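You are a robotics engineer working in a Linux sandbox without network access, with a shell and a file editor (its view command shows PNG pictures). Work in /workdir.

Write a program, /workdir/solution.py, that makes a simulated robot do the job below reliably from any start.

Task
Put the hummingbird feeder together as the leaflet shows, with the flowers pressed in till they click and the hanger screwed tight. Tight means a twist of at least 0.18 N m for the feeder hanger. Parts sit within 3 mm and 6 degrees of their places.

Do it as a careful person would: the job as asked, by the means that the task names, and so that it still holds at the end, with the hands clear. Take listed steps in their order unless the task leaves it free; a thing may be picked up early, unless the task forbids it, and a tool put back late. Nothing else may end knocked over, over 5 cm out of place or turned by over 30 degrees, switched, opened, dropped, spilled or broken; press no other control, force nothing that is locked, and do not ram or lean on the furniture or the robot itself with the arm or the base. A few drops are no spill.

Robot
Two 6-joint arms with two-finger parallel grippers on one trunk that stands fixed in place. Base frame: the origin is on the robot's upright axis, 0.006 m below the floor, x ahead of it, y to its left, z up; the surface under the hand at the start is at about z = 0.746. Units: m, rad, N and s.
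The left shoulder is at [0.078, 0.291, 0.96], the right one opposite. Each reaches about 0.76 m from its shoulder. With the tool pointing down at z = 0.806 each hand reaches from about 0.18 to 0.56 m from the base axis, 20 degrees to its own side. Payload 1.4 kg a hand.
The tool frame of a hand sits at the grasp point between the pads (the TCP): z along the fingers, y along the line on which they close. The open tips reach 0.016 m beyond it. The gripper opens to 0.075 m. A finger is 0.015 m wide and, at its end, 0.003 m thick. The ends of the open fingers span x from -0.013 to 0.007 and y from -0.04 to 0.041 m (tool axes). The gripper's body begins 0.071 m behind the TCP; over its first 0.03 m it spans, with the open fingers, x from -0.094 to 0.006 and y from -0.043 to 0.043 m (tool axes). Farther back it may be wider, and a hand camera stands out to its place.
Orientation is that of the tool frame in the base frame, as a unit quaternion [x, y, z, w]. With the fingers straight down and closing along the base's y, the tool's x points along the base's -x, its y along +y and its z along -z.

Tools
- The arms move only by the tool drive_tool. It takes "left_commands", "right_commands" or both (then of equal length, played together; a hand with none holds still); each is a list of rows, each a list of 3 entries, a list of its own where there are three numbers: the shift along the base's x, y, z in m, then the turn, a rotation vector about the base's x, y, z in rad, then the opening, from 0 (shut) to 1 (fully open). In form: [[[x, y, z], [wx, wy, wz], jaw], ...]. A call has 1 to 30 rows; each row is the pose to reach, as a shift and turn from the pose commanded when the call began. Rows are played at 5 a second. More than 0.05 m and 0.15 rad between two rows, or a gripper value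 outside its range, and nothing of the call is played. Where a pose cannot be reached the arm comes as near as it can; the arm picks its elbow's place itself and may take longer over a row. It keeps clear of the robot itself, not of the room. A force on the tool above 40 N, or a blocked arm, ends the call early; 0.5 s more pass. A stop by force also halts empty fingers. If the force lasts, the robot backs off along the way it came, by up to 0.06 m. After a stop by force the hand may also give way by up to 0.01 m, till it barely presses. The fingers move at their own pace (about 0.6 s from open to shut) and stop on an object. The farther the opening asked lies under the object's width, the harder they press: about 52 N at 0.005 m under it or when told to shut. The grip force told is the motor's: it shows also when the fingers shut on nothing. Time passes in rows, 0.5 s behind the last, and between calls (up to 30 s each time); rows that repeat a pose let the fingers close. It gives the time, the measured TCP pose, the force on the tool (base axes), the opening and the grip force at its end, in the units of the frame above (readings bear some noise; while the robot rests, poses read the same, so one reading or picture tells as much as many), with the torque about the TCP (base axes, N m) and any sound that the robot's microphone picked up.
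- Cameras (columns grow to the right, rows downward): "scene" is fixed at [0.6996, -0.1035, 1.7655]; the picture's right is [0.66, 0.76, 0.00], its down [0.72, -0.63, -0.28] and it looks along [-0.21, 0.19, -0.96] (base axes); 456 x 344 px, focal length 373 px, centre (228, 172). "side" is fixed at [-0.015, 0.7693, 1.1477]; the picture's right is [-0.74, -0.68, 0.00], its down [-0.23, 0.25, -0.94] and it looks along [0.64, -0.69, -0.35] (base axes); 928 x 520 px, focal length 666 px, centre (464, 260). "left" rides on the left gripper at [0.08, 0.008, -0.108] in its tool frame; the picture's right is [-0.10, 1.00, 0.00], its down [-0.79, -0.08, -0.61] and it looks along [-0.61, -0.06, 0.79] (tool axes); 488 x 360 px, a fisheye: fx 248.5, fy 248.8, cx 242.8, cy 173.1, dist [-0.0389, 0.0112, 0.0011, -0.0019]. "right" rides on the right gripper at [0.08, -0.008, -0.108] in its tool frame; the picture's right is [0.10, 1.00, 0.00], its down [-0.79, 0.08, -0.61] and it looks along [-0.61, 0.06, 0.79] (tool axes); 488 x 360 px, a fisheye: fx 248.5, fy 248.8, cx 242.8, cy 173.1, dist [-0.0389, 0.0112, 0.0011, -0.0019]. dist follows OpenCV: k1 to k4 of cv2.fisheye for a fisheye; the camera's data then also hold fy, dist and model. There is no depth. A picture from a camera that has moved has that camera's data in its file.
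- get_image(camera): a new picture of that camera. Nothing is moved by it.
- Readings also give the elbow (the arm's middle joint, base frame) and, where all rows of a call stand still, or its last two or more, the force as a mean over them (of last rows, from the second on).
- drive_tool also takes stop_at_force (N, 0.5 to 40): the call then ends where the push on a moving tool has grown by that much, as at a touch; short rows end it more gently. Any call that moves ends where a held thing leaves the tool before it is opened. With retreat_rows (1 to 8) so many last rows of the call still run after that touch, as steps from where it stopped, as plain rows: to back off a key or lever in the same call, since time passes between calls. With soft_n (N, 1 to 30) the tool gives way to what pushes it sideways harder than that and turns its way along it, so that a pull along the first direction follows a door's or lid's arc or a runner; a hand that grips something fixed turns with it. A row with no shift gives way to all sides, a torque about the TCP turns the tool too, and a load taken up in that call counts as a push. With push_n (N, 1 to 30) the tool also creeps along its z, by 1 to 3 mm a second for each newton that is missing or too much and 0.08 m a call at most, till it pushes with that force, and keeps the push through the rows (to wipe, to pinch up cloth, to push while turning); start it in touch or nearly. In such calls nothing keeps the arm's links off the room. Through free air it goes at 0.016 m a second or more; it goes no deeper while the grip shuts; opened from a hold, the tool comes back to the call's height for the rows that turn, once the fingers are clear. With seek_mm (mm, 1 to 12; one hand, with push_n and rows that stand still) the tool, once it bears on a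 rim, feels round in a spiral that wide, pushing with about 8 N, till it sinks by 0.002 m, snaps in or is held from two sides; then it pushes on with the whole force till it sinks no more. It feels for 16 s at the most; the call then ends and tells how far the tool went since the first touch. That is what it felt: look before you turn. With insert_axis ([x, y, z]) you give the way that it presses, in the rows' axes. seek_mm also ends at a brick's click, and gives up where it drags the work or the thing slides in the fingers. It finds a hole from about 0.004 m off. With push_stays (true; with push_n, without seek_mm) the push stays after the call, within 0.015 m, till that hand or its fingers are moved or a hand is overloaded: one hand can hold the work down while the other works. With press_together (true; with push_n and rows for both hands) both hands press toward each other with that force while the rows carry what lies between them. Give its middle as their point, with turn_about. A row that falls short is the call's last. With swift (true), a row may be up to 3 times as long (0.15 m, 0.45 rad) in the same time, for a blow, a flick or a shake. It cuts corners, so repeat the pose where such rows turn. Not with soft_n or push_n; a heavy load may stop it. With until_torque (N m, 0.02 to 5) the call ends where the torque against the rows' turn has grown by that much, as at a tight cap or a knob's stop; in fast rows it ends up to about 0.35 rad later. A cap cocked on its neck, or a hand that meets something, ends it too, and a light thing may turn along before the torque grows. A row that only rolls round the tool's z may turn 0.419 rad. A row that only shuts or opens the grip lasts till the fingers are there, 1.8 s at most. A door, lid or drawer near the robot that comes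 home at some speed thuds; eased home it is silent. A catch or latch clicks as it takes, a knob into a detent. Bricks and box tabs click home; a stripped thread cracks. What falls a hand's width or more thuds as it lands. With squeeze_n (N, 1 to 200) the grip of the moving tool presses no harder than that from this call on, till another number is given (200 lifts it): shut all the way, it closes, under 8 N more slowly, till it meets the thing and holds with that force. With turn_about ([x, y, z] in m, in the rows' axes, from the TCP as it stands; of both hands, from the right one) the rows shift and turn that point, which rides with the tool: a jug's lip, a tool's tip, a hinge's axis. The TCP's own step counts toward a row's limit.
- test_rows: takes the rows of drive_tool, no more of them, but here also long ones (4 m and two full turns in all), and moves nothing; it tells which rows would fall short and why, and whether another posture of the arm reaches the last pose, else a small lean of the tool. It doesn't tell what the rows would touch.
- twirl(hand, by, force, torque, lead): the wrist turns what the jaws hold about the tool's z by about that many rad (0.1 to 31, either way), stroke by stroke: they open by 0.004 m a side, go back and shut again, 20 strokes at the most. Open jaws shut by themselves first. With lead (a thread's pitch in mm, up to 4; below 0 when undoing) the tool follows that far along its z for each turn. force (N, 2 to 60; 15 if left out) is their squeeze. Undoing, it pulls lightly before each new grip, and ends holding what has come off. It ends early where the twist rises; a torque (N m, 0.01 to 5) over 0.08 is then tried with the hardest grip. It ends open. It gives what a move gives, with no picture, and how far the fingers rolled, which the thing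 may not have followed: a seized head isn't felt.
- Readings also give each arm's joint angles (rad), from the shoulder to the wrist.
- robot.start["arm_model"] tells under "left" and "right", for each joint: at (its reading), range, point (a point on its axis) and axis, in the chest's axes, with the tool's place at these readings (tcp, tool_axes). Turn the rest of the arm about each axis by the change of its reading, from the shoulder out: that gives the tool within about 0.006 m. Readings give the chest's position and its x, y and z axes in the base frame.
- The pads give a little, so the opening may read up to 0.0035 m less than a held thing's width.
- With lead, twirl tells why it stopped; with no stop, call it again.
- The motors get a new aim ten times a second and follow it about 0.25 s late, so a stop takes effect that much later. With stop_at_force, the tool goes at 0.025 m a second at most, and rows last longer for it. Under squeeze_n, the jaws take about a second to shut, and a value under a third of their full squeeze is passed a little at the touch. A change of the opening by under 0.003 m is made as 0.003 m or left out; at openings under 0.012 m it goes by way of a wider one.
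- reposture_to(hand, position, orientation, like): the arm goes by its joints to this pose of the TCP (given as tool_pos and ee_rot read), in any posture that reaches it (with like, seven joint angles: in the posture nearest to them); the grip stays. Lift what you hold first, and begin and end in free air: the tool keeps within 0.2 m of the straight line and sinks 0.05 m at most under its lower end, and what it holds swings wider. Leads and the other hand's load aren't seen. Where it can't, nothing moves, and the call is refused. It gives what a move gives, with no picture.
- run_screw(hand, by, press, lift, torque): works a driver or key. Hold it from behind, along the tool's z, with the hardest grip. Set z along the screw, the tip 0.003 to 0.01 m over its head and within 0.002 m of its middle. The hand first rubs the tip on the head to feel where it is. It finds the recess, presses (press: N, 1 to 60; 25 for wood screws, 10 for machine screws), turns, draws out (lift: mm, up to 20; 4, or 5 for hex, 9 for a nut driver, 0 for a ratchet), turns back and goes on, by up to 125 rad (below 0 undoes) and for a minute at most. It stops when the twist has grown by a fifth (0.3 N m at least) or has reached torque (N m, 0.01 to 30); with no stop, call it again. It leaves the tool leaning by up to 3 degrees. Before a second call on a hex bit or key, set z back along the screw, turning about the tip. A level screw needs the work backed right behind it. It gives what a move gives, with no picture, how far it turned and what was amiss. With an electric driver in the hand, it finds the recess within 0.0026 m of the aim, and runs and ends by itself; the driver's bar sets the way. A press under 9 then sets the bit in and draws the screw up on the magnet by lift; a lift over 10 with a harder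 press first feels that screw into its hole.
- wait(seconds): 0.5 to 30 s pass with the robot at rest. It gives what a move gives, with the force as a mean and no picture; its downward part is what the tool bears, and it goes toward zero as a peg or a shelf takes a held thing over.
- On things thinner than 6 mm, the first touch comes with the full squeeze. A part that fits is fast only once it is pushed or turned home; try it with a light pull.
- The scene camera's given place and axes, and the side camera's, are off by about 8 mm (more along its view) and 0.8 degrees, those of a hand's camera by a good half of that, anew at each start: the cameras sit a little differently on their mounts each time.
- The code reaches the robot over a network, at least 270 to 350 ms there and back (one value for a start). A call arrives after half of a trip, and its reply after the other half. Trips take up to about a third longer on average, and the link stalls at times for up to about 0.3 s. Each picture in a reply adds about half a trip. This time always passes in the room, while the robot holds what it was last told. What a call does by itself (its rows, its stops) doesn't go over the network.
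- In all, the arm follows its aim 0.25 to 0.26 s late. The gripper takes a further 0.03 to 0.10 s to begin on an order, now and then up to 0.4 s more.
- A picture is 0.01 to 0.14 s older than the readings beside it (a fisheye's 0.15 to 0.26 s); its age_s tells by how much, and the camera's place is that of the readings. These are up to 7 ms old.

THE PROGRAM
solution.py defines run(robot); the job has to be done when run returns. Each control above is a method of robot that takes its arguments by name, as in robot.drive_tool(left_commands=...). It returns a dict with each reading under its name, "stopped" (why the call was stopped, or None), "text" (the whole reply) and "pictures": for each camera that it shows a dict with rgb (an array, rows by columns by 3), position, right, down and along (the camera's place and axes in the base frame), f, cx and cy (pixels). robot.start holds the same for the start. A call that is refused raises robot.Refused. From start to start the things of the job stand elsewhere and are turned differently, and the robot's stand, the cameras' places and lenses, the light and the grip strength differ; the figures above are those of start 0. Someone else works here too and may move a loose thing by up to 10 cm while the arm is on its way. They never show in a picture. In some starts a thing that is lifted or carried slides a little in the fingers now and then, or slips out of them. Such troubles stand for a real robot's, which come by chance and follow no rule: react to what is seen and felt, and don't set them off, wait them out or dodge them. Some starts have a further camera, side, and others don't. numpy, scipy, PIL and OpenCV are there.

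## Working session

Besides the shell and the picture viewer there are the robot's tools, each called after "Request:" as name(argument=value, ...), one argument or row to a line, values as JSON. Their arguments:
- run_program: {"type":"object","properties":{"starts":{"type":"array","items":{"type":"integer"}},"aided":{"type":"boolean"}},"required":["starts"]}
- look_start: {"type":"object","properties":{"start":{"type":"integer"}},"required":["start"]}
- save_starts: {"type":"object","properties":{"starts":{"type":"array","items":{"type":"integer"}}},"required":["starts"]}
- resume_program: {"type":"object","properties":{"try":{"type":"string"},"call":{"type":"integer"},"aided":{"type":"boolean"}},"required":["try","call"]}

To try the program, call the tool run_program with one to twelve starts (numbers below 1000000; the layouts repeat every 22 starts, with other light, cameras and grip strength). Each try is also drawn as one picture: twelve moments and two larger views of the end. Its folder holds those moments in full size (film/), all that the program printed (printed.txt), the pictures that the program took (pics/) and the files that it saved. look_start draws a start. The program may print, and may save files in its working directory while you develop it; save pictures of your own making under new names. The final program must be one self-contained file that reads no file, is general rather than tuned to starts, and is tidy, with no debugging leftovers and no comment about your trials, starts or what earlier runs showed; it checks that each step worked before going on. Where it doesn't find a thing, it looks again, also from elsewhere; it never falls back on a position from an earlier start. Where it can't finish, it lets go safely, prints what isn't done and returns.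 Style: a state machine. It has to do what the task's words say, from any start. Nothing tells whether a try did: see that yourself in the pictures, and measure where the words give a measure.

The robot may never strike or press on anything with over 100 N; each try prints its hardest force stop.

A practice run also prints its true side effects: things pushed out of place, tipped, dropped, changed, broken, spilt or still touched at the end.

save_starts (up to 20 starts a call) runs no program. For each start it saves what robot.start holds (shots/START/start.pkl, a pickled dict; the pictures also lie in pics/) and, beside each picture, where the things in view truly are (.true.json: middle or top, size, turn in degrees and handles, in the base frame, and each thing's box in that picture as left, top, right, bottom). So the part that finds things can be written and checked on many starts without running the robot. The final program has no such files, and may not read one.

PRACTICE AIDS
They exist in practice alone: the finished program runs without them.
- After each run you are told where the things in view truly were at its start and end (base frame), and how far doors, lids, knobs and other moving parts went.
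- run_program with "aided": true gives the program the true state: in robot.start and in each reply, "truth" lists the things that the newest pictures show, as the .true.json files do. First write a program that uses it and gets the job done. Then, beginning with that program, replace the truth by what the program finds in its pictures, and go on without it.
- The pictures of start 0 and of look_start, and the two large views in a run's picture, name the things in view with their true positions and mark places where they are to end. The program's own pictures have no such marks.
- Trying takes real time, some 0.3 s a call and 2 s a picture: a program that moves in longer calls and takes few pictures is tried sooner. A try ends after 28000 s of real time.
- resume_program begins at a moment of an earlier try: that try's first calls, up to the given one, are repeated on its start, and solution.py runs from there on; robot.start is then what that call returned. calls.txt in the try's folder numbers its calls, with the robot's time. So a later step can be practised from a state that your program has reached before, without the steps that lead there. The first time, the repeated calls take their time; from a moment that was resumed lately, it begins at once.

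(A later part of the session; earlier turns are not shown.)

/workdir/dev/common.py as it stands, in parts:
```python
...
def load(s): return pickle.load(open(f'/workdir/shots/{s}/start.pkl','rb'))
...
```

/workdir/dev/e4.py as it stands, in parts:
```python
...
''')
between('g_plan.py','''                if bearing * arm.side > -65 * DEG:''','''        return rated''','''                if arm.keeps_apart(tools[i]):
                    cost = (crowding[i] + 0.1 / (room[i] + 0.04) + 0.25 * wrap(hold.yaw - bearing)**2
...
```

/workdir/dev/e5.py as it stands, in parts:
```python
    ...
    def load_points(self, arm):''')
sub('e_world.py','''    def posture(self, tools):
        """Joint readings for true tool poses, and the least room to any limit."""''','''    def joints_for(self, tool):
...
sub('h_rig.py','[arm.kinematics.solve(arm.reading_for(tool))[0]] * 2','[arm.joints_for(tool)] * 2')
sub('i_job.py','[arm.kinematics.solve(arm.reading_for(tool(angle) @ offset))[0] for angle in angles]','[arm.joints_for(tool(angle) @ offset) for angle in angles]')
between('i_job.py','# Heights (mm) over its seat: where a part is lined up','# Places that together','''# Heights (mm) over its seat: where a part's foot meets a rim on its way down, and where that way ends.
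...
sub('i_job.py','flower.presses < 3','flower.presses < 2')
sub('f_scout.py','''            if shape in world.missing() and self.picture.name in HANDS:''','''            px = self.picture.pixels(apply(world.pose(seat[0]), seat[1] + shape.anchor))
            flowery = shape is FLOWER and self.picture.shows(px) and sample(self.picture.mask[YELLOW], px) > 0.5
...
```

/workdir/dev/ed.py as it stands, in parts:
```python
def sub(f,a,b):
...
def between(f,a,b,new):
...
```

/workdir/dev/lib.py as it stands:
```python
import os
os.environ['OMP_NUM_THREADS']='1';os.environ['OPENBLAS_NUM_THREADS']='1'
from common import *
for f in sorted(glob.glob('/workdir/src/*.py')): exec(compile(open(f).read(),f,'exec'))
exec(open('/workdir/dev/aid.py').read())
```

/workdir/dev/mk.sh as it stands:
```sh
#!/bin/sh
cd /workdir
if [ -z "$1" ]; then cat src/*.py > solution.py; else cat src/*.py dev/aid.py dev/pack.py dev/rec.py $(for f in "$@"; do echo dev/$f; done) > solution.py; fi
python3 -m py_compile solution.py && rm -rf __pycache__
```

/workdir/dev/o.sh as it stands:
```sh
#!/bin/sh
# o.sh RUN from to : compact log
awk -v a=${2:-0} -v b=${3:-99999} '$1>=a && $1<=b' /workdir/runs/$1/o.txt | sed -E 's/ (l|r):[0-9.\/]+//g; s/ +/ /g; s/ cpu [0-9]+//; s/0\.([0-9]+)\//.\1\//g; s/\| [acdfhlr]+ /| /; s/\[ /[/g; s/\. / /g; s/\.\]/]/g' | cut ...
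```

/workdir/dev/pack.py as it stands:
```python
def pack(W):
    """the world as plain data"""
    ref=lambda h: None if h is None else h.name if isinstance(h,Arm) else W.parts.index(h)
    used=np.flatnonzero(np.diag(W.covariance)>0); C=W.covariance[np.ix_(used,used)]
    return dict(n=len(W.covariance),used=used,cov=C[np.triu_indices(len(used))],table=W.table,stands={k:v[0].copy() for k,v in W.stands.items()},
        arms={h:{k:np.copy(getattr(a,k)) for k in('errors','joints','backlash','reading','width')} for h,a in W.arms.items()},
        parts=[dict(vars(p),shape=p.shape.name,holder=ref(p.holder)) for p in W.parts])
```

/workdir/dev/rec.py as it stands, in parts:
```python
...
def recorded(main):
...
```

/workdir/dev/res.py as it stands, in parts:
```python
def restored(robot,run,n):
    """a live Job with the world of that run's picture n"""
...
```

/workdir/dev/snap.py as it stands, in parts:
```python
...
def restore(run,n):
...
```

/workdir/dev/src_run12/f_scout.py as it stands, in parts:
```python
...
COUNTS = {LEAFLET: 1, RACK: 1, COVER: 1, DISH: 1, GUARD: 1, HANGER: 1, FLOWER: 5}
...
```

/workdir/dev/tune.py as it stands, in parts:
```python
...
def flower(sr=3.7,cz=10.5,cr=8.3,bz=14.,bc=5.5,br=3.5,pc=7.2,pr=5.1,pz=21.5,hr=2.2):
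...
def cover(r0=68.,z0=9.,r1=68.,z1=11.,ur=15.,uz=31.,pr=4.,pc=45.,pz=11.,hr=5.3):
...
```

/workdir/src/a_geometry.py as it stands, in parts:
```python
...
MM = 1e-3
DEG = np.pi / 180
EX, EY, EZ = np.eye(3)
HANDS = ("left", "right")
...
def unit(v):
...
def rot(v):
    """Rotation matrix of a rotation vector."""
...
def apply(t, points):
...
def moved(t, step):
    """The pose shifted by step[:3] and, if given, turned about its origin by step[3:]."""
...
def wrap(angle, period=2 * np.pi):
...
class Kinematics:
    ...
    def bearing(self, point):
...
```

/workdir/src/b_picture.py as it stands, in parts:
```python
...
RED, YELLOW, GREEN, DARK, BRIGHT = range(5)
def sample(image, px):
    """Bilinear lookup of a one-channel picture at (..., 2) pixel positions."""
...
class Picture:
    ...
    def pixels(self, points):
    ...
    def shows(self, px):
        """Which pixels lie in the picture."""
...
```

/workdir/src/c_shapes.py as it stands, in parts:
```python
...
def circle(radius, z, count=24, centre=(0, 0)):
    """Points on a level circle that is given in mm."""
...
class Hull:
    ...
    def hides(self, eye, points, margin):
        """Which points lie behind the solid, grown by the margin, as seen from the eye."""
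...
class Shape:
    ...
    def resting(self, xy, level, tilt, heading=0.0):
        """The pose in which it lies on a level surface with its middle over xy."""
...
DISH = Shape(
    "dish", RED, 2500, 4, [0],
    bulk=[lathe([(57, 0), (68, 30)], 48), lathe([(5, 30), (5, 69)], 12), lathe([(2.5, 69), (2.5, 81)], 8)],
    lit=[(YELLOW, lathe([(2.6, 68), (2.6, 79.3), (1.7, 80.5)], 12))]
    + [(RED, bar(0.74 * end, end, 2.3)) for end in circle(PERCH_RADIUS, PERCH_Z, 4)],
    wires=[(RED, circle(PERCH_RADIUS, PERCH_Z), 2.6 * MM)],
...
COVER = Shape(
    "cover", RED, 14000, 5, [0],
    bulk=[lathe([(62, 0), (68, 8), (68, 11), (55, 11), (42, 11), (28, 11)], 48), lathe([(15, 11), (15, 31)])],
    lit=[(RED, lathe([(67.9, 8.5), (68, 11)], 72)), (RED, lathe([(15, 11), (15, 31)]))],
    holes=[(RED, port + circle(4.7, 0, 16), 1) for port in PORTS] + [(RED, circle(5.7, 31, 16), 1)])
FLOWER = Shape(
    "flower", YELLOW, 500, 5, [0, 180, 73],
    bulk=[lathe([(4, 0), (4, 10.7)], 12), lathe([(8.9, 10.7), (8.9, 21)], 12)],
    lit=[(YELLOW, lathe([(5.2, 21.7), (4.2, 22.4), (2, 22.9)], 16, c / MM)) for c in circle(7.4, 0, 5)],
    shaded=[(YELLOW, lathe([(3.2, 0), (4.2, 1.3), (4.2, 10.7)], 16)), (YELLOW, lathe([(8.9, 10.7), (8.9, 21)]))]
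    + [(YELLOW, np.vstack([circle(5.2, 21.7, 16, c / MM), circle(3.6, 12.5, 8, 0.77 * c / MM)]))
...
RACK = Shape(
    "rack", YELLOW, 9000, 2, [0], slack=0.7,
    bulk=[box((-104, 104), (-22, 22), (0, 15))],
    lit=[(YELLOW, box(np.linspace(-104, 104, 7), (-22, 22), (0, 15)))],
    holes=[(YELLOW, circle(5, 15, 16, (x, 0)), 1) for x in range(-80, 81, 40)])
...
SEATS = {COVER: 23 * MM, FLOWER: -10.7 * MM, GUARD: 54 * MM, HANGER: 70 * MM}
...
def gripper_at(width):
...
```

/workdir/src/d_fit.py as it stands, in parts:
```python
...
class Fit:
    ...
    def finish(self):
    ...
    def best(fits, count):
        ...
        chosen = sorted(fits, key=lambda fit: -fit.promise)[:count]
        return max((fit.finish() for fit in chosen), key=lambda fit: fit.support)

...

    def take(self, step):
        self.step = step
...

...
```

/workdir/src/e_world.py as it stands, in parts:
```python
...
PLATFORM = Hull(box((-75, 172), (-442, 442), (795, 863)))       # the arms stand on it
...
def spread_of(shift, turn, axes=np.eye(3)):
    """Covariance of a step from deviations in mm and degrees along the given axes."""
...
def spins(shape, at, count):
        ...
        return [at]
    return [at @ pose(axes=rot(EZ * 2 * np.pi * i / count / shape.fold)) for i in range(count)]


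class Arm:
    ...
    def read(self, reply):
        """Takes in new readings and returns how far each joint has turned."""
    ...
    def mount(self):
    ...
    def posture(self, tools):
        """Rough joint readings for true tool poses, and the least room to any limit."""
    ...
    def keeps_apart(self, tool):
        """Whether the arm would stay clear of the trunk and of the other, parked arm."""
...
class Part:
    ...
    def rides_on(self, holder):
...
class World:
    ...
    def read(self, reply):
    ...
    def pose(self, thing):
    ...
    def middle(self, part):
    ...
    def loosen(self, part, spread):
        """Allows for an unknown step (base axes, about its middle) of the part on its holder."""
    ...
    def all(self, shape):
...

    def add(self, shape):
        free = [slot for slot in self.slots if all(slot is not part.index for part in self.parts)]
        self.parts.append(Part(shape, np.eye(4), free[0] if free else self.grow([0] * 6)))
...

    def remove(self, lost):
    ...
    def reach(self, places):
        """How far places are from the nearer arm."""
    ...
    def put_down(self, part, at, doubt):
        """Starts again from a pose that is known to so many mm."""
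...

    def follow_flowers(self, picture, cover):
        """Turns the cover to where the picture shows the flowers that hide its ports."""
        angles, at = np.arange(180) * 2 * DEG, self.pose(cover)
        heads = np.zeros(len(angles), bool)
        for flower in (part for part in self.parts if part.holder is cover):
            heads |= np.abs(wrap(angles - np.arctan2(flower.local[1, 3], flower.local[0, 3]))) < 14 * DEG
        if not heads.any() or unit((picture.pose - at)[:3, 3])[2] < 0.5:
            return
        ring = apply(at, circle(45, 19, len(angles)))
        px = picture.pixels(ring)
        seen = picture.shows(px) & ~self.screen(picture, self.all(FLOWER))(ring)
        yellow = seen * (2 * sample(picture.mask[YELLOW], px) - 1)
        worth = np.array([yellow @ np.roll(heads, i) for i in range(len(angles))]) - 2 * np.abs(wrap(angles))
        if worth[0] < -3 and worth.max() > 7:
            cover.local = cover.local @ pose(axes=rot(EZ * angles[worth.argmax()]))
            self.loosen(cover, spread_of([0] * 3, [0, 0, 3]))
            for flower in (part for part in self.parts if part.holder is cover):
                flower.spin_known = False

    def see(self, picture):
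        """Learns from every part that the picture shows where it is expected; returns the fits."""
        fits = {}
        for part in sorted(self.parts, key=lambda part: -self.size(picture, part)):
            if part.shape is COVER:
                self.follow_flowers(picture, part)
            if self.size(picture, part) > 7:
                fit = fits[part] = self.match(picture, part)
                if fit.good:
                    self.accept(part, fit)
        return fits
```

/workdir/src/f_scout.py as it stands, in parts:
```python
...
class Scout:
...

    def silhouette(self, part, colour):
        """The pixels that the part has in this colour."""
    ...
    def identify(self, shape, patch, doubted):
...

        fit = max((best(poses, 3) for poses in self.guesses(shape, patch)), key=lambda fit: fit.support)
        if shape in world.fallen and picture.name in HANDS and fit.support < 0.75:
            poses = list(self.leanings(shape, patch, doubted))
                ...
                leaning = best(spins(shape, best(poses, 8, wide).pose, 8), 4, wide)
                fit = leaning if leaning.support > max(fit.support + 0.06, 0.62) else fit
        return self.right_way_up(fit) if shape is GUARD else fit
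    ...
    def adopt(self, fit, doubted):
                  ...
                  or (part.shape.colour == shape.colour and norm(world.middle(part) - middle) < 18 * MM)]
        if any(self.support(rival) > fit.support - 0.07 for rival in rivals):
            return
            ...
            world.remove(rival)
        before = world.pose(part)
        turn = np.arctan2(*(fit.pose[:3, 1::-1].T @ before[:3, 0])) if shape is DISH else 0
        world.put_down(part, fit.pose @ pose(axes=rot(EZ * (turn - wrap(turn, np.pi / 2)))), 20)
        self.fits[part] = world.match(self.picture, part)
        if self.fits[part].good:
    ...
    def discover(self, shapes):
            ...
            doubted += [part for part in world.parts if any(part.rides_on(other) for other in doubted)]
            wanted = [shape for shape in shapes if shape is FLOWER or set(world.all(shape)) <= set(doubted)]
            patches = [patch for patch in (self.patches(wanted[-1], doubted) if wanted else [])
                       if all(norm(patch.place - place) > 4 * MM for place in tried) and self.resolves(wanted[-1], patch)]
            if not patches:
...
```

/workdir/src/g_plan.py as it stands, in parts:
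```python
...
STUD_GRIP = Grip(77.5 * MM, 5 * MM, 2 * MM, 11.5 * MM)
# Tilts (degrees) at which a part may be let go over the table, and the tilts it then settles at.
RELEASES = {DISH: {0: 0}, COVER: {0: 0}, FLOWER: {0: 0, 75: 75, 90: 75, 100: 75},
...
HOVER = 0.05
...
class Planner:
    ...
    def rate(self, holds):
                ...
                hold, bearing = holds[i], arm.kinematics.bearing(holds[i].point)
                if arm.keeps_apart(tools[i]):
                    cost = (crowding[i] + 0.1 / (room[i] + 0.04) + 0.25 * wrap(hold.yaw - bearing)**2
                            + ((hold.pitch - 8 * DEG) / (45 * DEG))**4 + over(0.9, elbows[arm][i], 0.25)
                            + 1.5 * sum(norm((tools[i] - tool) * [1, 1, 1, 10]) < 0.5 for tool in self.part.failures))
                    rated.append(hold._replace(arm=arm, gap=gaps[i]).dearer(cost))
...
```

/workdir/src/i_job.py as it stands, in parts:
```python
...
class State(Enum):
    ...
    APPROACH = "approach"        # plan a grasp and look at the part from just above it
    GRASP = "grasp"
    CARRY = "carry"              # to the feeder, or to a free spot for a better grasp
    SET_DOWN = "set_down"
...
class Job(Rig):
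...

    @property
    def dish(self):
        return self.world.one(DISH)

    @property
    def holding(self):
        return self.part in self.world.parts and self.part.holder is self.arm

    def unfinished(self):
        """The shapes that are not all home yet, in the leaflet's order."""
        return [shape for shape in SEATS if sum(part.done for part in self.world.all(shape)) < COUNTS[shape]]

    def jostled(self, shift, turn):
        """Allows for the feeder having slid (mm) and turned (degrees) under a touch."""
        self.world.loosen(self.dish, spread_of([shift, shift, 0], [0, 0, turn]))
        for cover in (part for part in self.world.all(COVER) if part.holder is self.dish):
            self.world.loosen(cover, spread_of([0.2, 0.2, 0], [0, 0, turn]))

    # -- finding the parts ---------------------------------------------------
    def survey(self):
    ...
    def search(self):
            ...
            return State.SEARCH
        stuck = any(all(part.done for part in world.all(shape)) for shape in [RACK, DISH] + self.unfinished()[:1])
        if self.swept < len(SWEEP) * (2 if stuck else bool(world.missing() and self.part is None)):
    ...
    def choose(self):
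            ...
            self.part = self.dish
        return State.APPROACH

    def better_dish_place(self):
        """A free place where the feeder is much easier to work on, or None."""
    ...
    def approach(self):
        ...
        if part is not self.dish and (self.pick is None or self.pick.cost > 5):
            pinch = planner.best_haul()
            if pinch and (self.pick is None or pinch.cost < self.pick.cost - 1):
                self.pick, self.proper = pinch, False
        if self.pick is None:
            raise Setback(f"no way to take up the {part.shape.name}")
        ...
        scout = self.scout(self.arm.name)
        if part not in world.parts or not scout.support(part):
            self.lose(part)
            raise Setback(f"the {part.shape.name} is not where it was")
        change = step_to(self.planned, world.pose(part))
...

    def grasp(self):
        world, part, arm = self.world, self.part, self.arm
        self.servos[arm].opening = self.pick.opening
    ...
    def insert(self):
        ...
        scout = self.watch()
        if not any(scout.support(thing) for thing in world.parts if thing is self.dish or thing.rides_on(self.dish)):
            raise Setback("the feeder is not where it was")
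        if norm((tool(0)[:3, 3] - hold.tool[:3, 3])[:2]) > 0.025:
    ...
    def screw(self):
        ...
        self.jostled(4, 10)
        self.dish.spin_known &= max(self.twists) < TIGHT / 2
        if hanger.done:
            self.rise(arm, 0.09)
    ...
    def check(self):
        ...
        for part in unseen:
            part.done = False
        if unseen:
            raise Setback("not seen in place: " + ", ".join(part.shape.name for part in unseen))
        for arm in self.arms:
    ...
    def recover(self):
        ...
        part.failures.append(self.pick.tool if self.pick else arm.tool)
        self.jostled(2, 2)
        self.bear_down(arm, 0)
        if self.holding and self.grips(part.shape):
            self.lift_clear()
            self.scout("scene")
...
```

```bash
cd /workdir/dev && python3 - <<'E'
import pickle,numpy as np
R=pickle.load(open('hyp.pkl','rb'))
cls=lambda t:0 if t<30 else 1 if t>150 else 2
R=[r for r in R if max(h[0] for h in r[6])>.56 and max(r[6],key=lambda h:h[0])[1]>.55]
print(len(R),np.bincount([cls(r[3]) for r in R]))
tr=[(r[6][cls(r[3])][3],r[6][cls(r[3])][2]) for r in R if r[6][cls(r[3])][2]>.3]; print('true facing',np.percentile([t[0] for t in tr],[5,50,80,90,95,99]).round(2))
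fa=[h[3] for r in R for i,h in enumerate(r[6]) if i!=cls(r[3]) and h[2]>.3 and h[0]>r[6][cls(r[3])][0]-.2]; print('false facing',np.sort(fa).round(2))
for name,f in dict(plain=lambda h:h[0],bonus=lambda h:h[0]+.12*(h[2]>.3),thr=lambda h:h[0]+.15*(h[2]>.3)*(h[3]<.9),both=lambda h:h[0]+(h[2]>.3)*(.06+.1*(h[3]<.85))).items():
    bad=[r for r in R if np.argmax([f(h) for h in r[6]])!=cls(r[3])]; print(name,len(bad))
    if name!='plain':
        for r in bad: print('  ',r[0],r[1],r[3],round(r[4],2),int(r[5]),[tuple(np.round(h[:4],2).tolist()) for h in r[6]])
E
```

```text
282 [172  73  37]
true facing [0.14 0.51 0.68 0.78 0.85 0.91]
false facing [0.75 0.81 0.98 1.02 1.14 1.17 1.66]
plain 29
bonus 0
thr 3
   019_start19 35 0 0.3 21 [(0.67, 1.0, 0.36, 0.9), (0.44, 1.0, -0.36, 0.92), (0.7, 1.0, -0.81, 1.77)]
   019_start20 273 0 0.27 25 [(0.64, 1.0, 0.42, 0.9), (0.41, 1.0, -0.43, 1.01), (0.71, 1.0, -0.73, 1.13)]
   019_start9 98 0 0.28 32 [(0.65, 1.0, 0.54, 0.9), (0.49, 1.0, -0.53, 1.02), (0.73, 1.0, -0.65, 0.91)]
both 4
   019_start19 32 0 0.3 23 [(0.64, 1.0, 0.41, 0.87), (0.47, 1.0, -0.41, 0.97), (0.75, 1.0, -0.73, 1.25)]
   019_start19 39 0 0.31 24 [(0.65, 1.0, 0.41, 0.87), (0.39, 1.0, -0.41, 1.03), (0.73, 1.0, -0.72, 1.33)]
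   019_start20 273 0 0.27 25 [(0.64, 1.0, 0.42, 0.9), (0.41, 1.0, -0.43, 1.01), (0.71, 1.0, -0.73, 1.13)]
   019_start9 98 0 0.28 32 [(0.65, 1.0, 0.54, 0.9), (0.49, 1.0, -0.53, 1.02), (0.73, 1.0, -0.65, 0.91)]
```

```bash
cd /workdir/dev && cat t1.py | head -40; cat > t12.py <<'E'
from snap import *
J,P=restore('019_start20',198); W=J.world
f=max(W.all(FLOWER),key=lambda p:W.middle(p)[0])
for a in W.arms.values(): print(a.name,(a.errors[:11]*1e3).round(0), a.kinematics.range.round(2).tolist())
for x in range(715,770,4):
    f.local=FLOWER.resting(np.array([x,20])*MM,W.table,0)
    p=next(Planner(W,f).pinches(),None)
    print(x,W.reach(W.middle(f)).round(3),p and (p.arm.name,round(p.pitch/DEG),round(p.roll/DEG),round(p.cost,1),p.arm.posture(p.tool)[0].round(2),p.arm.posture(p.tool)[1].round(2)))
E
python3 t12.py
```

```text
"""plan feasibility over layouts (truth + detected fixtures)"""
from lib import *
import sys,time
exec(open('trace.py').read().split('def tr')[0])
class R: pass
def setup(s):
    r=R(); r.start=st=load(s); J=Job(r); W=J.world; T=[t for t in truth(s) if t['name'] in KIND]
    d=[t for t in T if t['name']=='feeder dish'][0]; W.table=d['centre'][2]-DISH.middle[2]; W.covariance[W.table_index,W.table_index]=1e-7
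    for t in T: W.put_down(W.add(KIND[t['name']]),true_pose(t),.5)
    p=Picture('scene',st['pictures']['scene']); W.aim(p); S=Scout(W,p); S.discover([LEAFLET]); S.discover([RACK])
    
    for c in HANDS:
        if not W.one(RACK): p=Picture(c,st["pictures"][c]); W.aim(p); Scout(W,p).discover([RACK])
    return J
if __name__=='__main__':
  for s in eval(sys.argv[1]):
    J=setup(s); W=J.world; print('==',s,'rack' if W.one(RACK) else 'NO RACK')
    for shape in SEATS:
      for p in sorted(W.all(shape),key=lambda p:W.reach(W.middle(p))+.1*tilt_of(W.pose(p))):
        J.dish_place=J.better_dish_place()
        if J.dish_place is not None:
            J.part=J.dish; P=J.planner(); h=P.best_pick(); print('  dish',hs(h),'->',J.dish_place); W.put_down(J.dish,DISH.resting(J.dish_place,W.table,0),1)
        J.part=p; t0=time.time(); P=J.planner(); h=P.best_pick(); o=f'  {shape.name} r={W.reach(W.middle(p)):.3f} {hs(h)}'+(f' total {P.cost_from(h):.1f}' if h else '')
        if h is None or h.cost>5: o+=' HAUL '+str(hs(P.best_haul()))
        if h is None or P.cost_from(h)>(15 if shape is HANGER else 6.5): print(o,f'{time.time()-t0:.1f}s',flush=True)
        W.put_in(p,W.seats(shape)[0],1); p.done=True
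left [ -5.   0.   7. -18. -20.   2.  -3.   3.  -3.   1. -13.] [[-2.58, 3.02], [-1.54, 2.06], [0.03, 3.05], [-1.54, 1.54], [0.03, 3.11], [-2.06, 2.06]]
right [ -8.  12.   2.   7. -15.  19.   1.  -3.   0.  -4. -14.] [[-2.58, 3.02], [-1.54, 2.06], [0.03, 3.05], [-1.54, 1.54], [0.03, 3.11], [-2.06, 2.06]]
715 0.712 ('left', 56, 28, np.float64(6.3), array([ 0.42,  1.46,  0.59,  0.14,  1.48, -0.56]), np.float64(0.16))
719 0.716 ('left', 56, 28, np.float64(7.7), array([ 0.42,  1.5 ,  0.5 ,  0.18,  1.48, -0.56]), np.float64(0.07))
723 0.72 ('left', 58, 44, np.float64(9.1), array([ 0.43,  1.46,  0.65,  0.05,  1.49, -0.83]), np.float64(0.22))
727 0.723 ('left', 58, 44, np.float64(10.0), array([ 0.43,  1.49,  0.57,  0.08,  1.49, -0.83]), np.float64(0.14))
731 0.727 ('left', 58, 44, np.float64(11.8), array([ 0.42,  1.54,  0.48,  0.14,  1.49, -0.83]), np.float64(0.04))
735 0.731 None
739 0.734 None
743 0.738 None
747 0.742 None
751 0.745 None
755 0.749 None
759 0.753 None
763 0.757 None
767 0.76 None
```

```bash
cd /workdir/dev && sed -n '/^class Gripper/,$p' ../src/c_shapes.py && cat > t13.py <<'E'
from snap import *
J,P=restore('019_start20',198); W=J.world; a=W.arms['left']; b=-.4
for roll in (0,28,44,52,60,70,90):
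  for rise in (0,4,7):
    best=(0,)
    for pitch in range(50,80):
        g=GRIPS[FLOWER]._replace(depth=12.5*MM)
        def tool(r): return Hold(np.r_[a.kinematics.base[:2]+r*np.array([np.cos(b),np.sin(b)]),W.table+(15+rise)*MM],b,pitch*DEG,0,g,roll*DEG).tool
        pts=gripper_at(.033).points; z=apply(tool(.72),pts)[:,2]-W.table
        if z.min()<1.5*MM: lim=(pts[z.argmin()]*1e3).round(); break
        rs=np.arange(.69,.78,.001); ok=a.posture(np.array([tool(r) for r in rs]))[1]>.01
        best=max(best,(rs[ok].max().round(3),pitch))
    print(roll,rise,best,lim)
E
python3 t13.py
```

```text
class Gripper:
    """The gripper's solids and its fingers' outline in the tool frame, at one opening."""

    name, fold, middle = "gripper", 0, np.zeros(3)
    EDGE = np.array([[-58, 0.8, -46.5], [-16.2, 0.2, 1.7], [-3.7, 0.1, 14.9], [6.2, 0.3, 15.8],
                     [6.8, 2.7, 15.5], [6.6, 7.6, -11.5], [6.3, 23.0, -47.7]]) * MM
    TIP = np.array([[7, 0, 16], [7, 2.7, 16], [-3, 0, 16], [-3, 2.7, 16],
                    [7, 0, -11.5], [7, 7.6, -11.5], [-28, 0, -11.5], [-24, 7.6, -11.5]]) * MM
    ROOT = np.vstack([TIP[4:], box((7, -60), (0, 24), (-48,)), box((7, -82), (0, 24), (-58, -72))])
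    BODY = [Hull(box((-94, 6), (-52, 52), (-71, -110))),
            Hull(lathe([(32, -110), (32, -200)], 12, (-44, 0))),
            Hull(bar(np.array([-20, 0, -118]) * MM, np.array([87, 0, -118]) * MM, 6)),
            Hull(np.vstack([box((71, 103), (-20, 20), (-118,)), box((87,), (-20, 20), (-102, -134))]))]

    def __init__(self, width):
        self.width = width
        self.fingers = [Hull((corners + EY * width / 2) * [1, side, 1])
                        for corners in (self.TIP, self.ROOT) for side in (1, -1)]
        self.hulls = self.fingers + self.BODY

    @cached_property
    def points(self):
        """Points on its surface, closest together at the fingertips, and round its camera and the wrist."""
        camera, wrist = self.BODY[-1], lathe([(80, -135), (80, -198)], 24, (-44, 0))
        return np.vstack([hull.skin((4 if i < 2 else 14) * MM) for i, hull in enumerate(self.hulls[:-1])]
                         + [camera.centre + 1.15 * (camera.skin(8 * MM) - camera.centre), wrist])

    def outline(self, eye, focal):
        points, out = [], []
        for side in (1, -1):
            edge = (self.EDGE + EY * self.width / 2) * [1, side, 1]
            for a, b, count in zip(edge, edge[1:], (7, 8, 4, 2, 9, 10)):
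                p = np.linspace(a, b, count + 2)[1:-1]
                points.append(p)
                out.append(side * unit(cross(b - a, p - eye)))
        points = np.vstack(points)
        return points, np.vstack(out), np.full(len(points), DARK)


@lru_cache(maxsize=None)
def gripper_by_tenths(tenths):
    return Gripper(tenths * 0.1 * MM)


def gripper_at(width):
    return gripper_by_tenths(round(width / (0.1 * MM)))


0 0 (np.float64(0.71), 55) [ 105.  -23. -118.]
0 4 (np.float64(0.716), 57) [ 105.  -23. -118.]
0 7 (np.float64(0.719), 58) [ 105.  -23. -118.]
28 0 (0,) [  7. -19.  16.]
28 4 (np.float64(0.718), 57) [ 105.  -23. -118.]
28 7 (np.float64(0.721), 58) [ 105.  -23. -118.]
44 0 (0,) [  7. -19.  16.]
44 4 (np.float64(0.724), 58) [  7. -19.  16.]
44 7 (np.float64(0.734), 62) [ 105.  -23. -118.]
52 0 (0,) [  7. -19.  16.]
52 4 (np.float64(0.71), 52) [  7. -19.  16.]
52 7 (np.float64(0.741), 65) [ 105.  -23. -118.]
60 0 (0,) [  7. -19.  16.]
60 4 (0,) [  7. -19.  16.]
60 7 (np.float64(0.747), 68) [ 105.  -23. -118.]
70 0 (0,) [  7. -19.  16.]
70 4 (0,) [  7. -19.  16.]
70 7 (np.float64(0.75), 70) [  6. -52. -71.]
90 0 (0,) [  7. -19.  16.]
90 4 (np.float64(0.726), 53) [  7. -19.  16.]
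90 7 (np.float64(0.751), 68) [ -44.  -80. -135.]
```

```bash
cd /workdir/dev && cat > e1.py <<'E'
from ed import *
# merit
sub('d_fit.py','''    def take(self, step):''','''    @property
    def merit(self):
        """Support, made comparable between a flower's sides: its face has fine edges that are easily missed."""
        facing = self.shape is FLOWER and unit((self.picture.pose - self.pose)[:3, 3]) @ self.pose[:3, 2] > 0.3
        return self.support + 0.125 * facing

    def take(self, step):''')
sub('d_fit.py','''return max((fit.finish() for fit in chosen), key=lambda fit: fit.support)''','''return max((fit.finish() for fit in chosen), key=lambda fit: fit.merit)''')
sub('f_scout.py','''self.guesses(shape, patch)), key=lambda fit: fit.support)''','''self.guesses(shape, patch)), key=lambda fit: fit.merit)''')
sub('f_scout.py','''picture.name in HANDS and fit.support < 0.75:''','''picture.name in HANDS and fit.merit < 0.8:''')
sub('f_scout.py','''fit = leaning if leaning.support > max(fit.support + 0.06, 0.62) else fit''','''fit = leaning if leaning.support > 0.62 and leaning.merit > fit.merit + 0.06 else fit''')
sub('f_scout.py','''if any(self.support(rival) > fit.support - 0.07 for rival in rivals):''','''if any(self.support(rival) and self.fits[rival].merit > fit.merit - 0.07 for rival in rivals):''')
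sub('f_scout.py','''        before = world.pose(part)
        turn = np.arctan2(*(fit.pose[:3, 1::-1].T @ before[:3, 0])) if shape is DISH else 0
        world.put_down(part, fit.pose @ pose(axes=rot(EZ * (turn - wrap(turn, np.pi / 2)))), 20)
''','''        turn = np.arctan2(*(fit.pose[:3, 1::-1].T @ world.pose(part)[:3, 0])) if shape is DISH else 0
        world.forget_spins(part)
        world.put_down(part, fit.pose @ pose(axes=rot(EZ * (turn - wrap(turn, np.pi / 2)))), 20)
''')
sub('f_scout.py','''            wanted = [shape for shape in shapes if shape is FLOWER or set(world.all(shape)) <= set(doubted)]
''','''            wanted = [shape for shape in shapes
                      if (FLOWER in world.unfinished() if shape is FLOWER else set(world.all(shape)) <= set(doubted))]
''')
# world
sub('e_world.py','''return [at @ pose(axes=rot(EZ * 2 * np.pi * i / count / shape.fold)) for i in range(count)]''','''return [at @ pose(axes=rot(EZ * wrap(2 * np.pi * i / count) / shape.fold)) for i in range(count)]''')
sub('e_world.py','''    def add(self, shape):
        free''','''    def unfinished(self):
        """The shapes that are not all home yet, in the leaflet's order."""
        return [shape for shape in SEATS if sum(part.done for part in self.all(shape)) < COUNTS[shape]]

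    def forget_spins(self, holder):
        """Allows for a part, and all that rides on it, having turned by any angle."""
        for part in self.parts:
            part.spin_known &= not (part is holder or part.rides_on(holder))

    def add(self, shape):
        free''')
between('e_world.py','    def follow_flowers',None,'''    def follow_flowers(self, picture, cover):
        """Turns the cover to where the picture shows the flowers that hide its ports."""
        angles, at = wrap(np.arange(180) * 2 * DEG), self.pose(cover)
        flowers = [part for part in self.parts if part.holder is cover]
        if not flowers or unit((picture.pose - at)[:3, 3])[2] < 0.4:
            return
        heads = sum(np.abs(wrap(angles - np.arctan2(*flower.local[1::-1, 3]))) < 14 * DEG for flower in flowers)
        ring = apply(at, circle(45, 19, len(angles)))
        px = picture.pixels(ring)
        seen = picture.shows(px) & ~self.screen(picture, flowers)(ring)
        yellow = seen * (2 * sample(picture.mask[YELLOW], px) - 1)
        worth = np.array([yellow @ np.roll(heads, i) for i in range(len(angles))]) - 2 * np.abs(angles)
        misses = np.array([(yellow < 0) @ np.roll(heads, i) for i in range(len(angles))])
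        near = (worth - 1e3 * (np.abs(angles) > 36 * DEG)).argmax()
        best = worth.argmax() if misses[near] > misses[worth.argmax()] + 8 else near
        if worth[best] > 7 and misses[0] > misses[best] + 3:
            cover.local = cover.local @ pose(axes=rot(EZ * angles[best]))
            self.loosen(cover, spread_of([0] * 3, [0, 0, 3]))

    def see(self, picture):
        """Learns from every part that the picture shows where it is expected; returns the fits."""
        fits = {}
        for part in sorted(self.parts, key=lambda part: -self.size(picture, part)):
            if self.size(picture, part) > 7:
                fit = self.match(picture, part)
                if part.shape is FLOWER and part.spin_known and fit.share > 0.5 and fit.support < 0.65:
                    part.spin_known = False
                    fit = self.match(picture, part)
                if fit.good:
                    self.accept(part, fit)
                if fit.good and part.shape is COVER:
                    self.follow_flowers(picture, part)
                fits[part] = fit
        return fits


''')
# job
between('i_job.py','    def unfinished(self):','    def jostled','')
s=open('../src/i_job.py').read().replace('self.unfinished()','self.world.unfinished()'); open('../src/i_job.py','w').write(s)
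sub('i_job.py','[RACK, DISH] + self.world.unfinished()','[RACK, DISH] + world.unfinished()')
sub('i_job.py','if not self.world.unfinished():','if not world.unfinished():')
sub('i_job.py','world.all(self.world.unfinished()[0])','world.all(world.unfinished()[0])')
sub('i_job.py','COVER in self.world.unfinished()','COVER in world.unfinished()')
sub('i_job.py','''            part.done = False
        if unseen:
            raise Setback("not seen in place: " + ", ".join(part.shape.name for part in unseen))''','''            part.done = part.clicked     # a flower that has clicked is in, unless its port is seen to be empty
        if world.unfinished():
            raise Setback(f"the {world.unfinished()[0].name} is not seen in its place")''')
sub('i_job.py','''        self.dish.spin_known &= max(self.twists) < TIGHT / 2
''','''        self.dish.spin_known = False
''')
sub('i_job.py','''        if not any(scout.support(thing) for thing in world.parts if thing is self.dish or thing.rides_on(self.dish)):
''','''        feeder = [thing for thing in world.parts if thing is self.dish or thing.rides_on(self.dish)]
        if seat[0] not in feeder or not any(map(scout.support, feeder)):
''')
sub('i_job.py','''        if part not in world.parts or not scout.support(part):
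            self.lose(part)
''','''        if part in world.parts and scout.hides(part):
            raise Setback(f"the {part.shape.name} cannot be seen from here")
        if part not in world.parts or not scout.support(part):
            self.lose(part)
''')
sub('f_scout.py','''    def silhouette(self''','''    def hides(self, part):
        """Whether too little of the part's place shows to tell if it is there."""
        return not self.support(part) and (part not in self.fits or self.fits[part].share < 0.6)

    def silhouette(self''')
sub('i_job.py','''        self.jostled(2, 2)
        self.bear_down(arm, 0)
''','''        self.jostled(2, 2)
        world.forget_spins(self.dish)
        self.bear_down(arm, 0)
''')
# planner: blind holds
sub('g_plan.py','''                if arm.keeps_apart(tools[i]):
                    cost = (crowding[i] + 0.1''','''                if arm.keeps_apart(tools[i]):
                    eyes = apply(tools[i], arm.mount[:3, 3]) + np.outer([0, HOVER], EZ)
                    blind = PLATFORM.hides(hold.point, eyes, 4 * MM).any()
                    cost = (crowding[i] + 4 * blind + 0.1''')
E
python3 e1.py && ./mk.sh trace.py && cat lib.py | head -20 && cat > t14.py <<'E'
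from snap import *
exec(open('trace.py').read().split('def tr')[0])
for run,ns in {'019_start13':[369,384,448],'019_start4':[448],'019_start19':[489],'019_start16':[508,510],'018_start2':[234,242]}.items():
    for n in ns:
        J,P=restore(run,n); S=Scout(J.world,P).update(); print(run,n,' '.join(f"{p.shape.name[0]}{f.support*100:.0f}{'' if f.good else '!'}" for p,f in S.fits.items() if f.share>.3),len(J.world.parts))
E
python3 t14.py
```

```text
import os
os.environ['OMP_NUM_THREADS']='1';os.environ['OPENBLAS_NUM_THREADS']='1'
from common import *
for f in sorted(glob.glob('/workdir/src/*.py')): exec(compile(open(f).read(),f,'exec'))
exec(open('/workdir/dev/aid.py').read())
019_start13 369 d67 c94 a89 h69 f95 f92 f91 11
019_start13 384 d68 c95 a88 h68 f91 f89 f92 f94 11
019_start13 448 d86 c94 a90 h82 f81 f77 f79 f88 11
019_start4 448 l68 d89 c91 r56 a89 h76 f79 f71 f68 f59 11
019_start19 489 l68 d86 r68 c97 a94 h85 f70 f86 f88 f87 11
019_start16 508 l73 d78 c94 r67 a89 h79 f90 f85 f75 f75 11
019_start16 510 l62 d70 c87 r77 a91 h80 f83 f84 f84 f84 11
018_start2 234 d64 l74 c83 r75 f85 f53! f66! f57! a66 11
018_start2 242 d70 c85 r87 f89! f84 f72 11
```

```bash
cd /workdir/dev && cat res.py x_seek.py rec.py pack.py aid.py; sed -n 195,200p ../runs/019_start20/calls.txt | cut -c1-150
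```

```text
def restored(robot,run,n):
    """a live Job with the world of that run's picture n"""
    D='/workdir/runs/'+run; S=pickle.load(open(D+'/snaps.pkl','rb')); L=pickle.load(open(D+'/log.pkl','rb')); s=S[n]
    robot.start=L[0][2]; robot.log[0]=L[0]; J=Job(robot); W=J.world; k=len(s['used'])
    for h,a in W.arms.items():
        cmd=a.reading.copy()
        for name,kw,p in L[1:n]:
            if name=='drive_tool':
                robot.last=p; a.read(p)
                if h+'_commands' in kw:
                    row=kw[h+'_commands'][-1]; cmd=a.reading.copy() if p['stopped'] else moved(cmd,np.r_[row[0],row[1]]); J.servos[a].opening=row[2]*FULL_OPENING
        J.servos[a].restart(); J.servos[a].command=cmd
    C=np.zeros((k,k)); C[np.triu_indices(k)]=s['cov']; C=C+np.triu(C,1).T; W.covariance=np.zeros((s['n'],)*2); W.covariance[np.ix_(s['used'],s['used'])]=C
    W.table=s['table']
    for k,v in s['stands'].items(): W.stands[k][0][:]=v
    for h,a in s['arms'].items():
        for k,v in a.items(): setattr(W.arms[h],k,v.copy() if v.ndim else float(v))
    W.parts=[Part(None,None,None) for _ in s['parts']]
    for p,d in zip(W.parts,s['parts']):
        vars(p).update(d); p.shape={q.name:q for q in COUNTS}[d['shape']]; h=d['holder']; p.holder=None if h is None else W.arms[h] if isinstance(h,str) else W.parts[h]
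        p.index=next(q for q in W.slots if q[0]==p.index[0])
        if isinstance(p.holder,Arm): J.part=p; J.arm=p.holder
    return J
def run(robot):
    J=restored(robot,'013_start17',184); W=J.world; arm=J.arm; part=J.part; rng=np.random.default_rng(1)
    J.look(arm,part,J.dish)
    hold=Hold(np.array([.335,-.068,.79]),-60*DEG,20*DEG,0,GRIPS[FLOWER])
    seat=min(W.seats(FLOWER),key=lambda s:norm(apply(W.pose(s[0]),s[1])-hold.point))
    def tool(h,shift=0.0): return pose(apply(W.pose(seat[0]),seat[1])+EZ*h*MM+shift,J.plumb(hold)[:3,:3])@inv(part.local)
    R=rot(EZ*hold.yaw)
    def st():
        T=REC.truth; c=[t for t in T if t['name']=='feeder cover'][0]; f=min((t for t in T if t['name']=='feeder flower'),key=lambda t:norm(t['centre']-arm.tool[:3,3]))
        d=np.array(f['centre'])-EZ*FLOWER.middle[2]-apply(true_pose(c),PORTS); d=d[norm(d,axis=1).argmin()]
        return f"{mm(step_to(tool(10.7),arm.tool)[:3]@R)} z{d[2]*1e3:.0f} T{f['tilt']} F{arm.force[2]:.0f}"
    def sunk(): return step_to(tool(5),arm.tool)[2]/MM<2.5
    def dish(): 
        c=[t for t in REC.truth if 'cover' in t['name']][0]; return mm(np.array(c['centre'])[:2],0)+str(c['yaw'])
    def out(*a): print(*a,file=open('x.txt','a'))
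    def up(): J.bear_down(arm,0); J.glide(arm,moved(arm.tool,EZ*step_to(arm.tool,tool(19))[2])); J.jostled(3,3); W.loosen(part,spread_of([.5]*3,[1,3,1],arm.tool[:3,:3])); J.look(arm,part,J.dish)
    def q(h,o): return arm.kinematics.solve(arm.reading_for(tool(h,o)))[0]
    for i in range(24):
        a=i*2.4; off=rng.choice([1.5,2,2.5,3])*MM*np.array([np.cos(a),np.sin(a),0])-R[:,0]*MM
        J.settle(arm,tool(15.5,off),1*MM,2); J.glide(arm,tool(8.5,off),.003,free=False); s=[st()]
        J.follow(arm,[q(8.5,off)]*3,2.5,free=False); s.append(st()); lead=np.zeros(3)
        for k,r in enumerate((4,6,7,8,9)):
            if sunk(): break
            lead-=.5*step_to(tool(8.5),arm.tool)[:3]*[1,1,0]
            J.follow(arm,[q(8.5,lead+p) for p in circle(r,0,10)[::(-1)**k]]+[q(8.5,lead)],2.5 if i%2 else 1.5,free=False); s.append(st())
        out(i,'IN' if sunk() else 'no',' > '.join(s).replace(' T1','').replace(' T2',''),dish()); up()
        if J.sounds: out(J.sounds); break
run=recorded(run)
import pickle, time, traceback, sys
np.set_printoptions(precision=2, suppress=True, linewidth=170)
class Recorder:
    def __init__(s, robot):
        s.r=robot; s.start=robot.start; s.Refused=robot.Refused; s.log=[('start',{},robot.start)]; s.last=robot.start; s.truth=[t for t in robot.start.get('truth',[]) if t['name'] in KIND]
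    def __getattr__(s, name):
        def f(**k):
            try: r=getattr(s.r,name)(**k)
            except s.Refused as e:
                s.log.append((name,k,str(e))); raise
            s.log.append((name,k,r))
            if name!='get_image': s.last=r
            if r.get('truth'): s.truth=[t for t in r['truth'] if t['name'] in KIND]
            return r
        return f
OUT=None; REC=None
def say(*a):
    print(len(REC.log)-1,*a,file=OUT or sys.stdout,flush=True)
def recorded(main):
    def run(robot):
        global OUT,REC
        REC=Recorder(robot); live=getattr(robot,'replay',None) is not True
        if live: OUT=open('o.txt','w')
        try: main(REC)
        except Exception:
            say(traceback.format_exc()); print(traceback.format_exc()[-200:])
        finally:
            if live: pickle.dump(REC.log,open('log.pkl','wb')); pickle.dump(SNAPS,open('snaps.pkl','wb')); OUT.close()
    return run
def extra(r):
    known=('t','text','pictures','truth','chest position','chest axes')
    return {k:v for k,v in r.items() if k not in known and not k.startswith(('left_','right_')) and 'allow' not in k and v is not None}
def pack(W):
    """the world as plain data"""
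    ref=lambda h: None if h is None else h.name if isinstance(h,Arm) else W.parts.index(h)
    used=np.flatnonzero(np.diag(W.covariance)>0); C=W.covariance[np.ix_(used,used)]
    return dict(n=len(W.covariance),used=used,cov=C[np.triu_indices(len(used))],table=W.table,stands={k:v[0].copy() for k,v in W.stands.items()},
        arms={h:{k:np.copy(getattr(a,k)) for k in('errors','joints','backlash','reading','width')} for h,a in W.arms.items()},
        parts=[dict(vars(p),shape=p.shape.name,holder=ref(p.holder)) for p in W.parts])
KIND={'feeder dish':DISH,'feeder cover':COVER,'feeder flower':FLOWER,'ant guard':GUARD,'feeder hanger':HANGER}
def true_pose(t):
    R=rot(EZ*t['yaw']*DEG)@rot(EX*t['tilt']*DEG)
    return pose(np.array(t['centre'])-R@KIND[t['name']].middle,R)
def draw(pic,items,S=3):
    im=cv2.resize(np.clip(pic.rgb,0,255).astype(np.uint8),None,fx=S,fy=S,interpolation=cv2.INTER_CUBIC)
    for px,col in items:
        for u in px: cv2.circle(im,tuple(int(v) for v in np.round(((u+0.5)*S-0.5)*16)),12,col,-1,cv2.LINE_AA,4)
    return im
195 337.5 s drive_tool
196 338.5 s drive_tool
197 342.2 s drive_tool
198 342.5 s get_image
199 343.1 s get_image
200 345.2 s drive_tool
```

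```bash
cd /workdir/dev && cat > e1.py <<'E'
from ed import *
sub('g_plan.py','''# Tilts (degrees) at which''','''RAKE_GRIP = Grip(0, 0, 2 * MM, 10 * MM)
# Tilts (degrees) at which''')
s=open('../src/g_plan.py').read().rstrip('\n')+'''

    def best_rake(self):
        """For a part at the very end of the reach: the fingertips laid flat over its top, to draw it nearer."""
        at = self.world.pose(self.part)
        points = apply(at, self.shape.points)
        top = points[points[:, 2] > points[:, 2].max() - 2 * MM].mean(0) + EZ * 4 * MM
        holds = self.rate([Hold(top, arm.kinematics.bearing(top), pitch * DEG, 0, RAKE_GRIP, roll * DEG, 6)
                           for arm in self.world.arms.values() for pitch in range(58, 76, 2) for roll in (-75, 75)
                           if self.world.reach(top) > 0.64])
        return min(holds, key=lambda hold: hold.cost, default=None)


'''
open('../src/g_plan.py','w').write(s)
sub('i_job.py','''    GRASP = "grasp"
''','''    RAKE = "rake"                # draw a part nearer that is too far away to grasp
    GRASP = "grasp"
''')
sub('i_job.py','''            pinch = planner.best_haul()
            if pinch and (self.pick is None or pinch.cost < self.pick.cost - 1):
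                self.pick, self.proper = pinch, False
''','''            for rough in filter(None, (planner.best_haul(), planner.best_rake())):
                if self.pick is None or rough.cost < self.pick.cost - 1:
                    self.pick, self.proper = rough, False
''')
sub('i_job.py','''            return State.APPROACH
        return State.GRASP
''','''            return State.APPROACH
        return State.RAKE if self.pick.grip is RAKE_GRIP else State.GRASP
''')
sub('i_job.py','''    def grasp(self):
''','''    def rake(self):
        world, part, arm = self.world, self.part, self.arm
        self.servos[arm].opening = 0.0
        for height in (18 * MM, 9 * MM):
            self.settle(arm, moved(self.grasp_pose(), EZ * height), 2 * MM, 3)
            self.look(arm, part)
        tool, reach = self.grasp_pose(), world.reach(world.middle(part))
        way = -0.05 * rot(EZ * self.pick.yaw)[:, 0]
        self.glide(arm, tool, 0.003, free=False)
        self.bear_down(arm, 1.2)
        self.glide(arm, moved(tool, way), 0.005, push=1.2, free=False)
        self.bear_down(arm, 0)
        self.rise(arm, HOVER)
        world.put_down(part, moved(world.pose(part), way), 8)
        if not self.scout(arm.name).support(part) or world.reach(world.middle(part)) > reach - 0.01:
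            raise Setback(f"the {part.shape.name} has not come along")
        return State.CHOOSE

    def grasp(self):
''')
E
python3 e1.py
sed -i 's/^run=recorded(run)$/main_run=run; run=recorded(run)/' trace.py
cat >> res.py <<'E'
def drive_job(J,state,stop=lambda J,state:False):
    for _ in range(MAX_STEPS):
        if state is State.DONE or stop(J,state): return
        try: state=getattr(J,state.value)()
        except Setback as e:
            print(state.value,e); J.setbacks+=1; state=State.RECOVER if J.setbacks<8 else State.GIVE_UP
E
cat > x.py <<'E'
def run(robot):
    J=restored(robot,'019_start20',198); W=J.world
    for f in W.all(FLOWER):
        if not f.done: W.remove(f)
    J.scout('left'); J.part=W.all(FLOWER)[0]
    haul=Planner.best_haul; Planner.best_haul=lambda s:None
    pick=Planner.best_pick; Planner.best_pick=lambda s:None if W.reach(W.middle(s.part))>.645 else pick(s)
    drive_job(J,State.CHOOSE,lambda J,s:s is State.CARRY)
run=recorded(run)
E
./mk.sh trace.py res.py x.py
```

```text
(no output)
```

Request:
resume_program(
  try="019_start20",
  call=197,
  aided=true,
)

```text
start 20: the program ran to its end; ended at 503 s after 85 calls; force stops 0; side effects: none; picture: runs/020_start20/film.png
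truly, at the start (base frame, m): feeder dish middle [0.417, 0.178, 0.78], turned 2.0 degrees; feeder cover middle [0.656, 0.352, 0.755], turned -119.0 degrees; ant guard middle [0.567, 0.186, 0.748], turned -101.0 degrees; feeder flower middle [0.588, 0.048, 0.751], turned 155.0 degrees; feeder flower middle [0.424, -0.055, 0.751], turned 122.0 degrees; feeder flower middle [0.375, 0.03, 0.751], turned -137.0 degrees; feeder flower middle [0.725, 0.02, 0.751], turned 61.0 degrees; feeder flower middle [0.492, -0.039, 0.751], turned -17.0 degrees; feeder hanger middle [0.425, -0.18, 0.749], turned -120.0 degrees
truly, at the end (base frame, m): feeder dish middle [0.411, 0.259, 0.78], turned 2.0 degrees; feeder cover middle [0.411, 0.26, 0.778], turned -124.0 degrees; ant guard middle [0.567, 0.186, 0.748], turned -101.0 degrees; feeder flower middle [0.386, 0.222, 0.775], turned -159.0 degrees; feeder flower middle [0.454, 0.275, 0.775], turned 165.0 degrees; feeder flower middle [0.439, 0.224, 0.775], turned -107.0 degrees; feeder flower middle [0.615, 0.058, 0.751], turned 62.0 degrees; feeder flower middle [0.368, 0.272, 0.775], turned 13.0 degrees; feeder hanger middle [0.425, -0.18, 0.749], turned -120.0 degrees
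rake the flower has not come along
rake the flower has not come along
approach no way to take up the flower
approach no way to take up the flower
approach no way to take up the flower
approach no way to take up the flower
approach no way to take up the flower
approach no way to take up the flower
Not done: flower, ant guard, hanger
```

```bash
cd /workdir/dev && ./o.sh 020_start20 0 58; python3 show.py 020_start20 4 .8 0-36
```

```text
0 removed flower [723 20 743]
1 adopt? flower 0.62 [727 19 748] 0
1 scout left l85 r87 f63 | miss -
1 == CHOOSE flower t 342
2 scout scene l79 r87 d98 | miss [367 273 772] t2 e[-1 1 -3] T0
2 == APPROACH flower t 342
4 scout left F79 | miss [726 19 749] t0 e[1 -1 -2] T0
4 pinch flower l [727 19 764] y-23 p62 t0 r-75 g20 c8.7
4 == RAKE flower t 348
6 look F86 | [726 19 749] t0 e[1 -1 -2] T0
8 look F87 | [726 19 749] t0 e[1 -1 -2] T0
9 push 0 dev [0.8 0.1 1.3] F [-4 2 1] M 0.01
10 push 1 dev [0.8 -1.2 0.4] F [0 -1 1] M 0.03
11 push 1 dev [-7.6 2.2 -18.2] F [1 1 0] M -0.04
12 push 0 dev [-1.8 1.3 -5.7] F [1 0 0] M 0.02
14 removed flower [680 39 737]
14 adopt? flower 0.83 [723 19 745] 74
14 scout left f85 | miss -
14 !! SETBACK rake the flower has not come along
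14 == RECOVER flower t 368
15 push 0 dev [-0.8 0.5 -4.3] F [1 -0 -1] M -0.01
16 == SEARCH flower t 375
16 known a[566 187 746] t0 e[-1 1 -2] T0; h[421 -182 746] t103 e[-4 -2 -3] T102; f[722 19 746] t73 e[3 -0 -3] T72
16 == CHOOSE flower t 375
17 scout scene l79 r86 d91 | miss -
17 == APPROACH flower t 375
19 scout left F76 | miss [720 19 746] t73 e[1 -0 -3] T72
19 pinch flower l [715 22 764] y-23 p58 t0 r-75 g20 c7.9
19 == RAKE flower t 378
21 look F89 | [719 19 746] t72 e[0 -0 -3] T72
23 look F82 | [720 19 746] t72 e[1 -0 -3] T72
24 push 0 dev [0.5 0.3 0.9] F [-1 0 0] M 0.02
25 push 1 dev [0.9 1.9 -1.0] F [-3 2 2] M 0.02
26 push 1 dev [-7.0 1.8 -15.5] F [1 -1 -1] M 0.02
27 push 0 dev [-2.9 0.5 -5.6] F [0 0 -0] M 0.02
29 removed flower [683 34 743]
29 adopt? flower 0.87 [702 24 748] 180
29 scout left a85 f86 | miss -
29 !! SETBACK rake the flower has not come along
29 == RECOVER flower t 398
30 push 0 dev [-1.0 -0.2 -3.0] F [0 -0 -0] M -0.01
31 == SEARCH flower t 404
31 known a[566 187 746] t0 e[-1 1 -2] T0; h[421 -182 746] t103 e[-4 -2 -3] T102; f[701 24 749] t180 e[1 -1 -2] T180
31 == CHOOSE flower t 404
32 scout scene l79 r88 d94 | miss -
32 == APPROACH flower t 404
34 scout left F86 | miss [700 24 749] t180 e[0 -1 -2] T180
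34 pinch flower l [701 24 764] y-23 p58 t0 r-75 g20 c7.7
34 == RAKE flower t 407
36 look F84 | [700 24 749] t180 e[0 -1 -2] T180
38 look F85 | [700 24 749] t180 e[0 -1 -2] T180
39 push 0 dev [1.0 0.0 0.9] F [-0 -0 1] M 0.02
40 push 1 dev [1.3 0.2 -0.2] F [-1 -0 1] M 0.0
41 push 1 dev [1.2 -1.9 0.9] F [0 0 0] M -0.01
42 push 0 dev [1.2 -1.7 0.9] F [-2 1 1] M -0.01
44 scout left a81 F87 | miss [657 42 749] t180 e[-1 -1 -2] T180
44 == CHOOSE flower t 427
45 scout scene l78 r88 d94 | miss [657 42 749] t180 e[-1 -1 -2] T180
45 == APPROACH flower t 427
47 scout left r76 F88 | miss [658 42 749] t180 e[-0 -1 -2] T180
47 pinch flower l [657 42 764] y-23 p58 t0 r75 g20 c7.6
47 == RAKE flower t 436
49 look F90 | [657 43 749] t180 e[-1 -0 -2] T180
51 look F86 | [657 43 749] t180 e[-1 -0 -2] T180
52 push 0 dev [0.6 -0.1 1.6] F [-1 -0 1] M -0.02
53 push 1 dev [0.9 -1.1 1.3] F [-1 0 2] M 0.02
54 push 1 dev [2.8 -1.5 1.5] F [0 0 0] M 0.01
55 push 0 dev [1.6 -0.4 2.1] F [1 0 -0] M 0.0
57 scout left r75 F89 | miss [613 59 749] t180 e[-2 1 -2] T180
57 == CHOOSE flower t 454
58 scout scene l78 r86 d92 c98 | miss [613 59 749] t180 e[-2 1 -2] T180
58 == APPROACH flower t 454
58 !! SETBACK approach no way to take up the flower
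58 pick flower None
58 == RECOVER flower t 454
```

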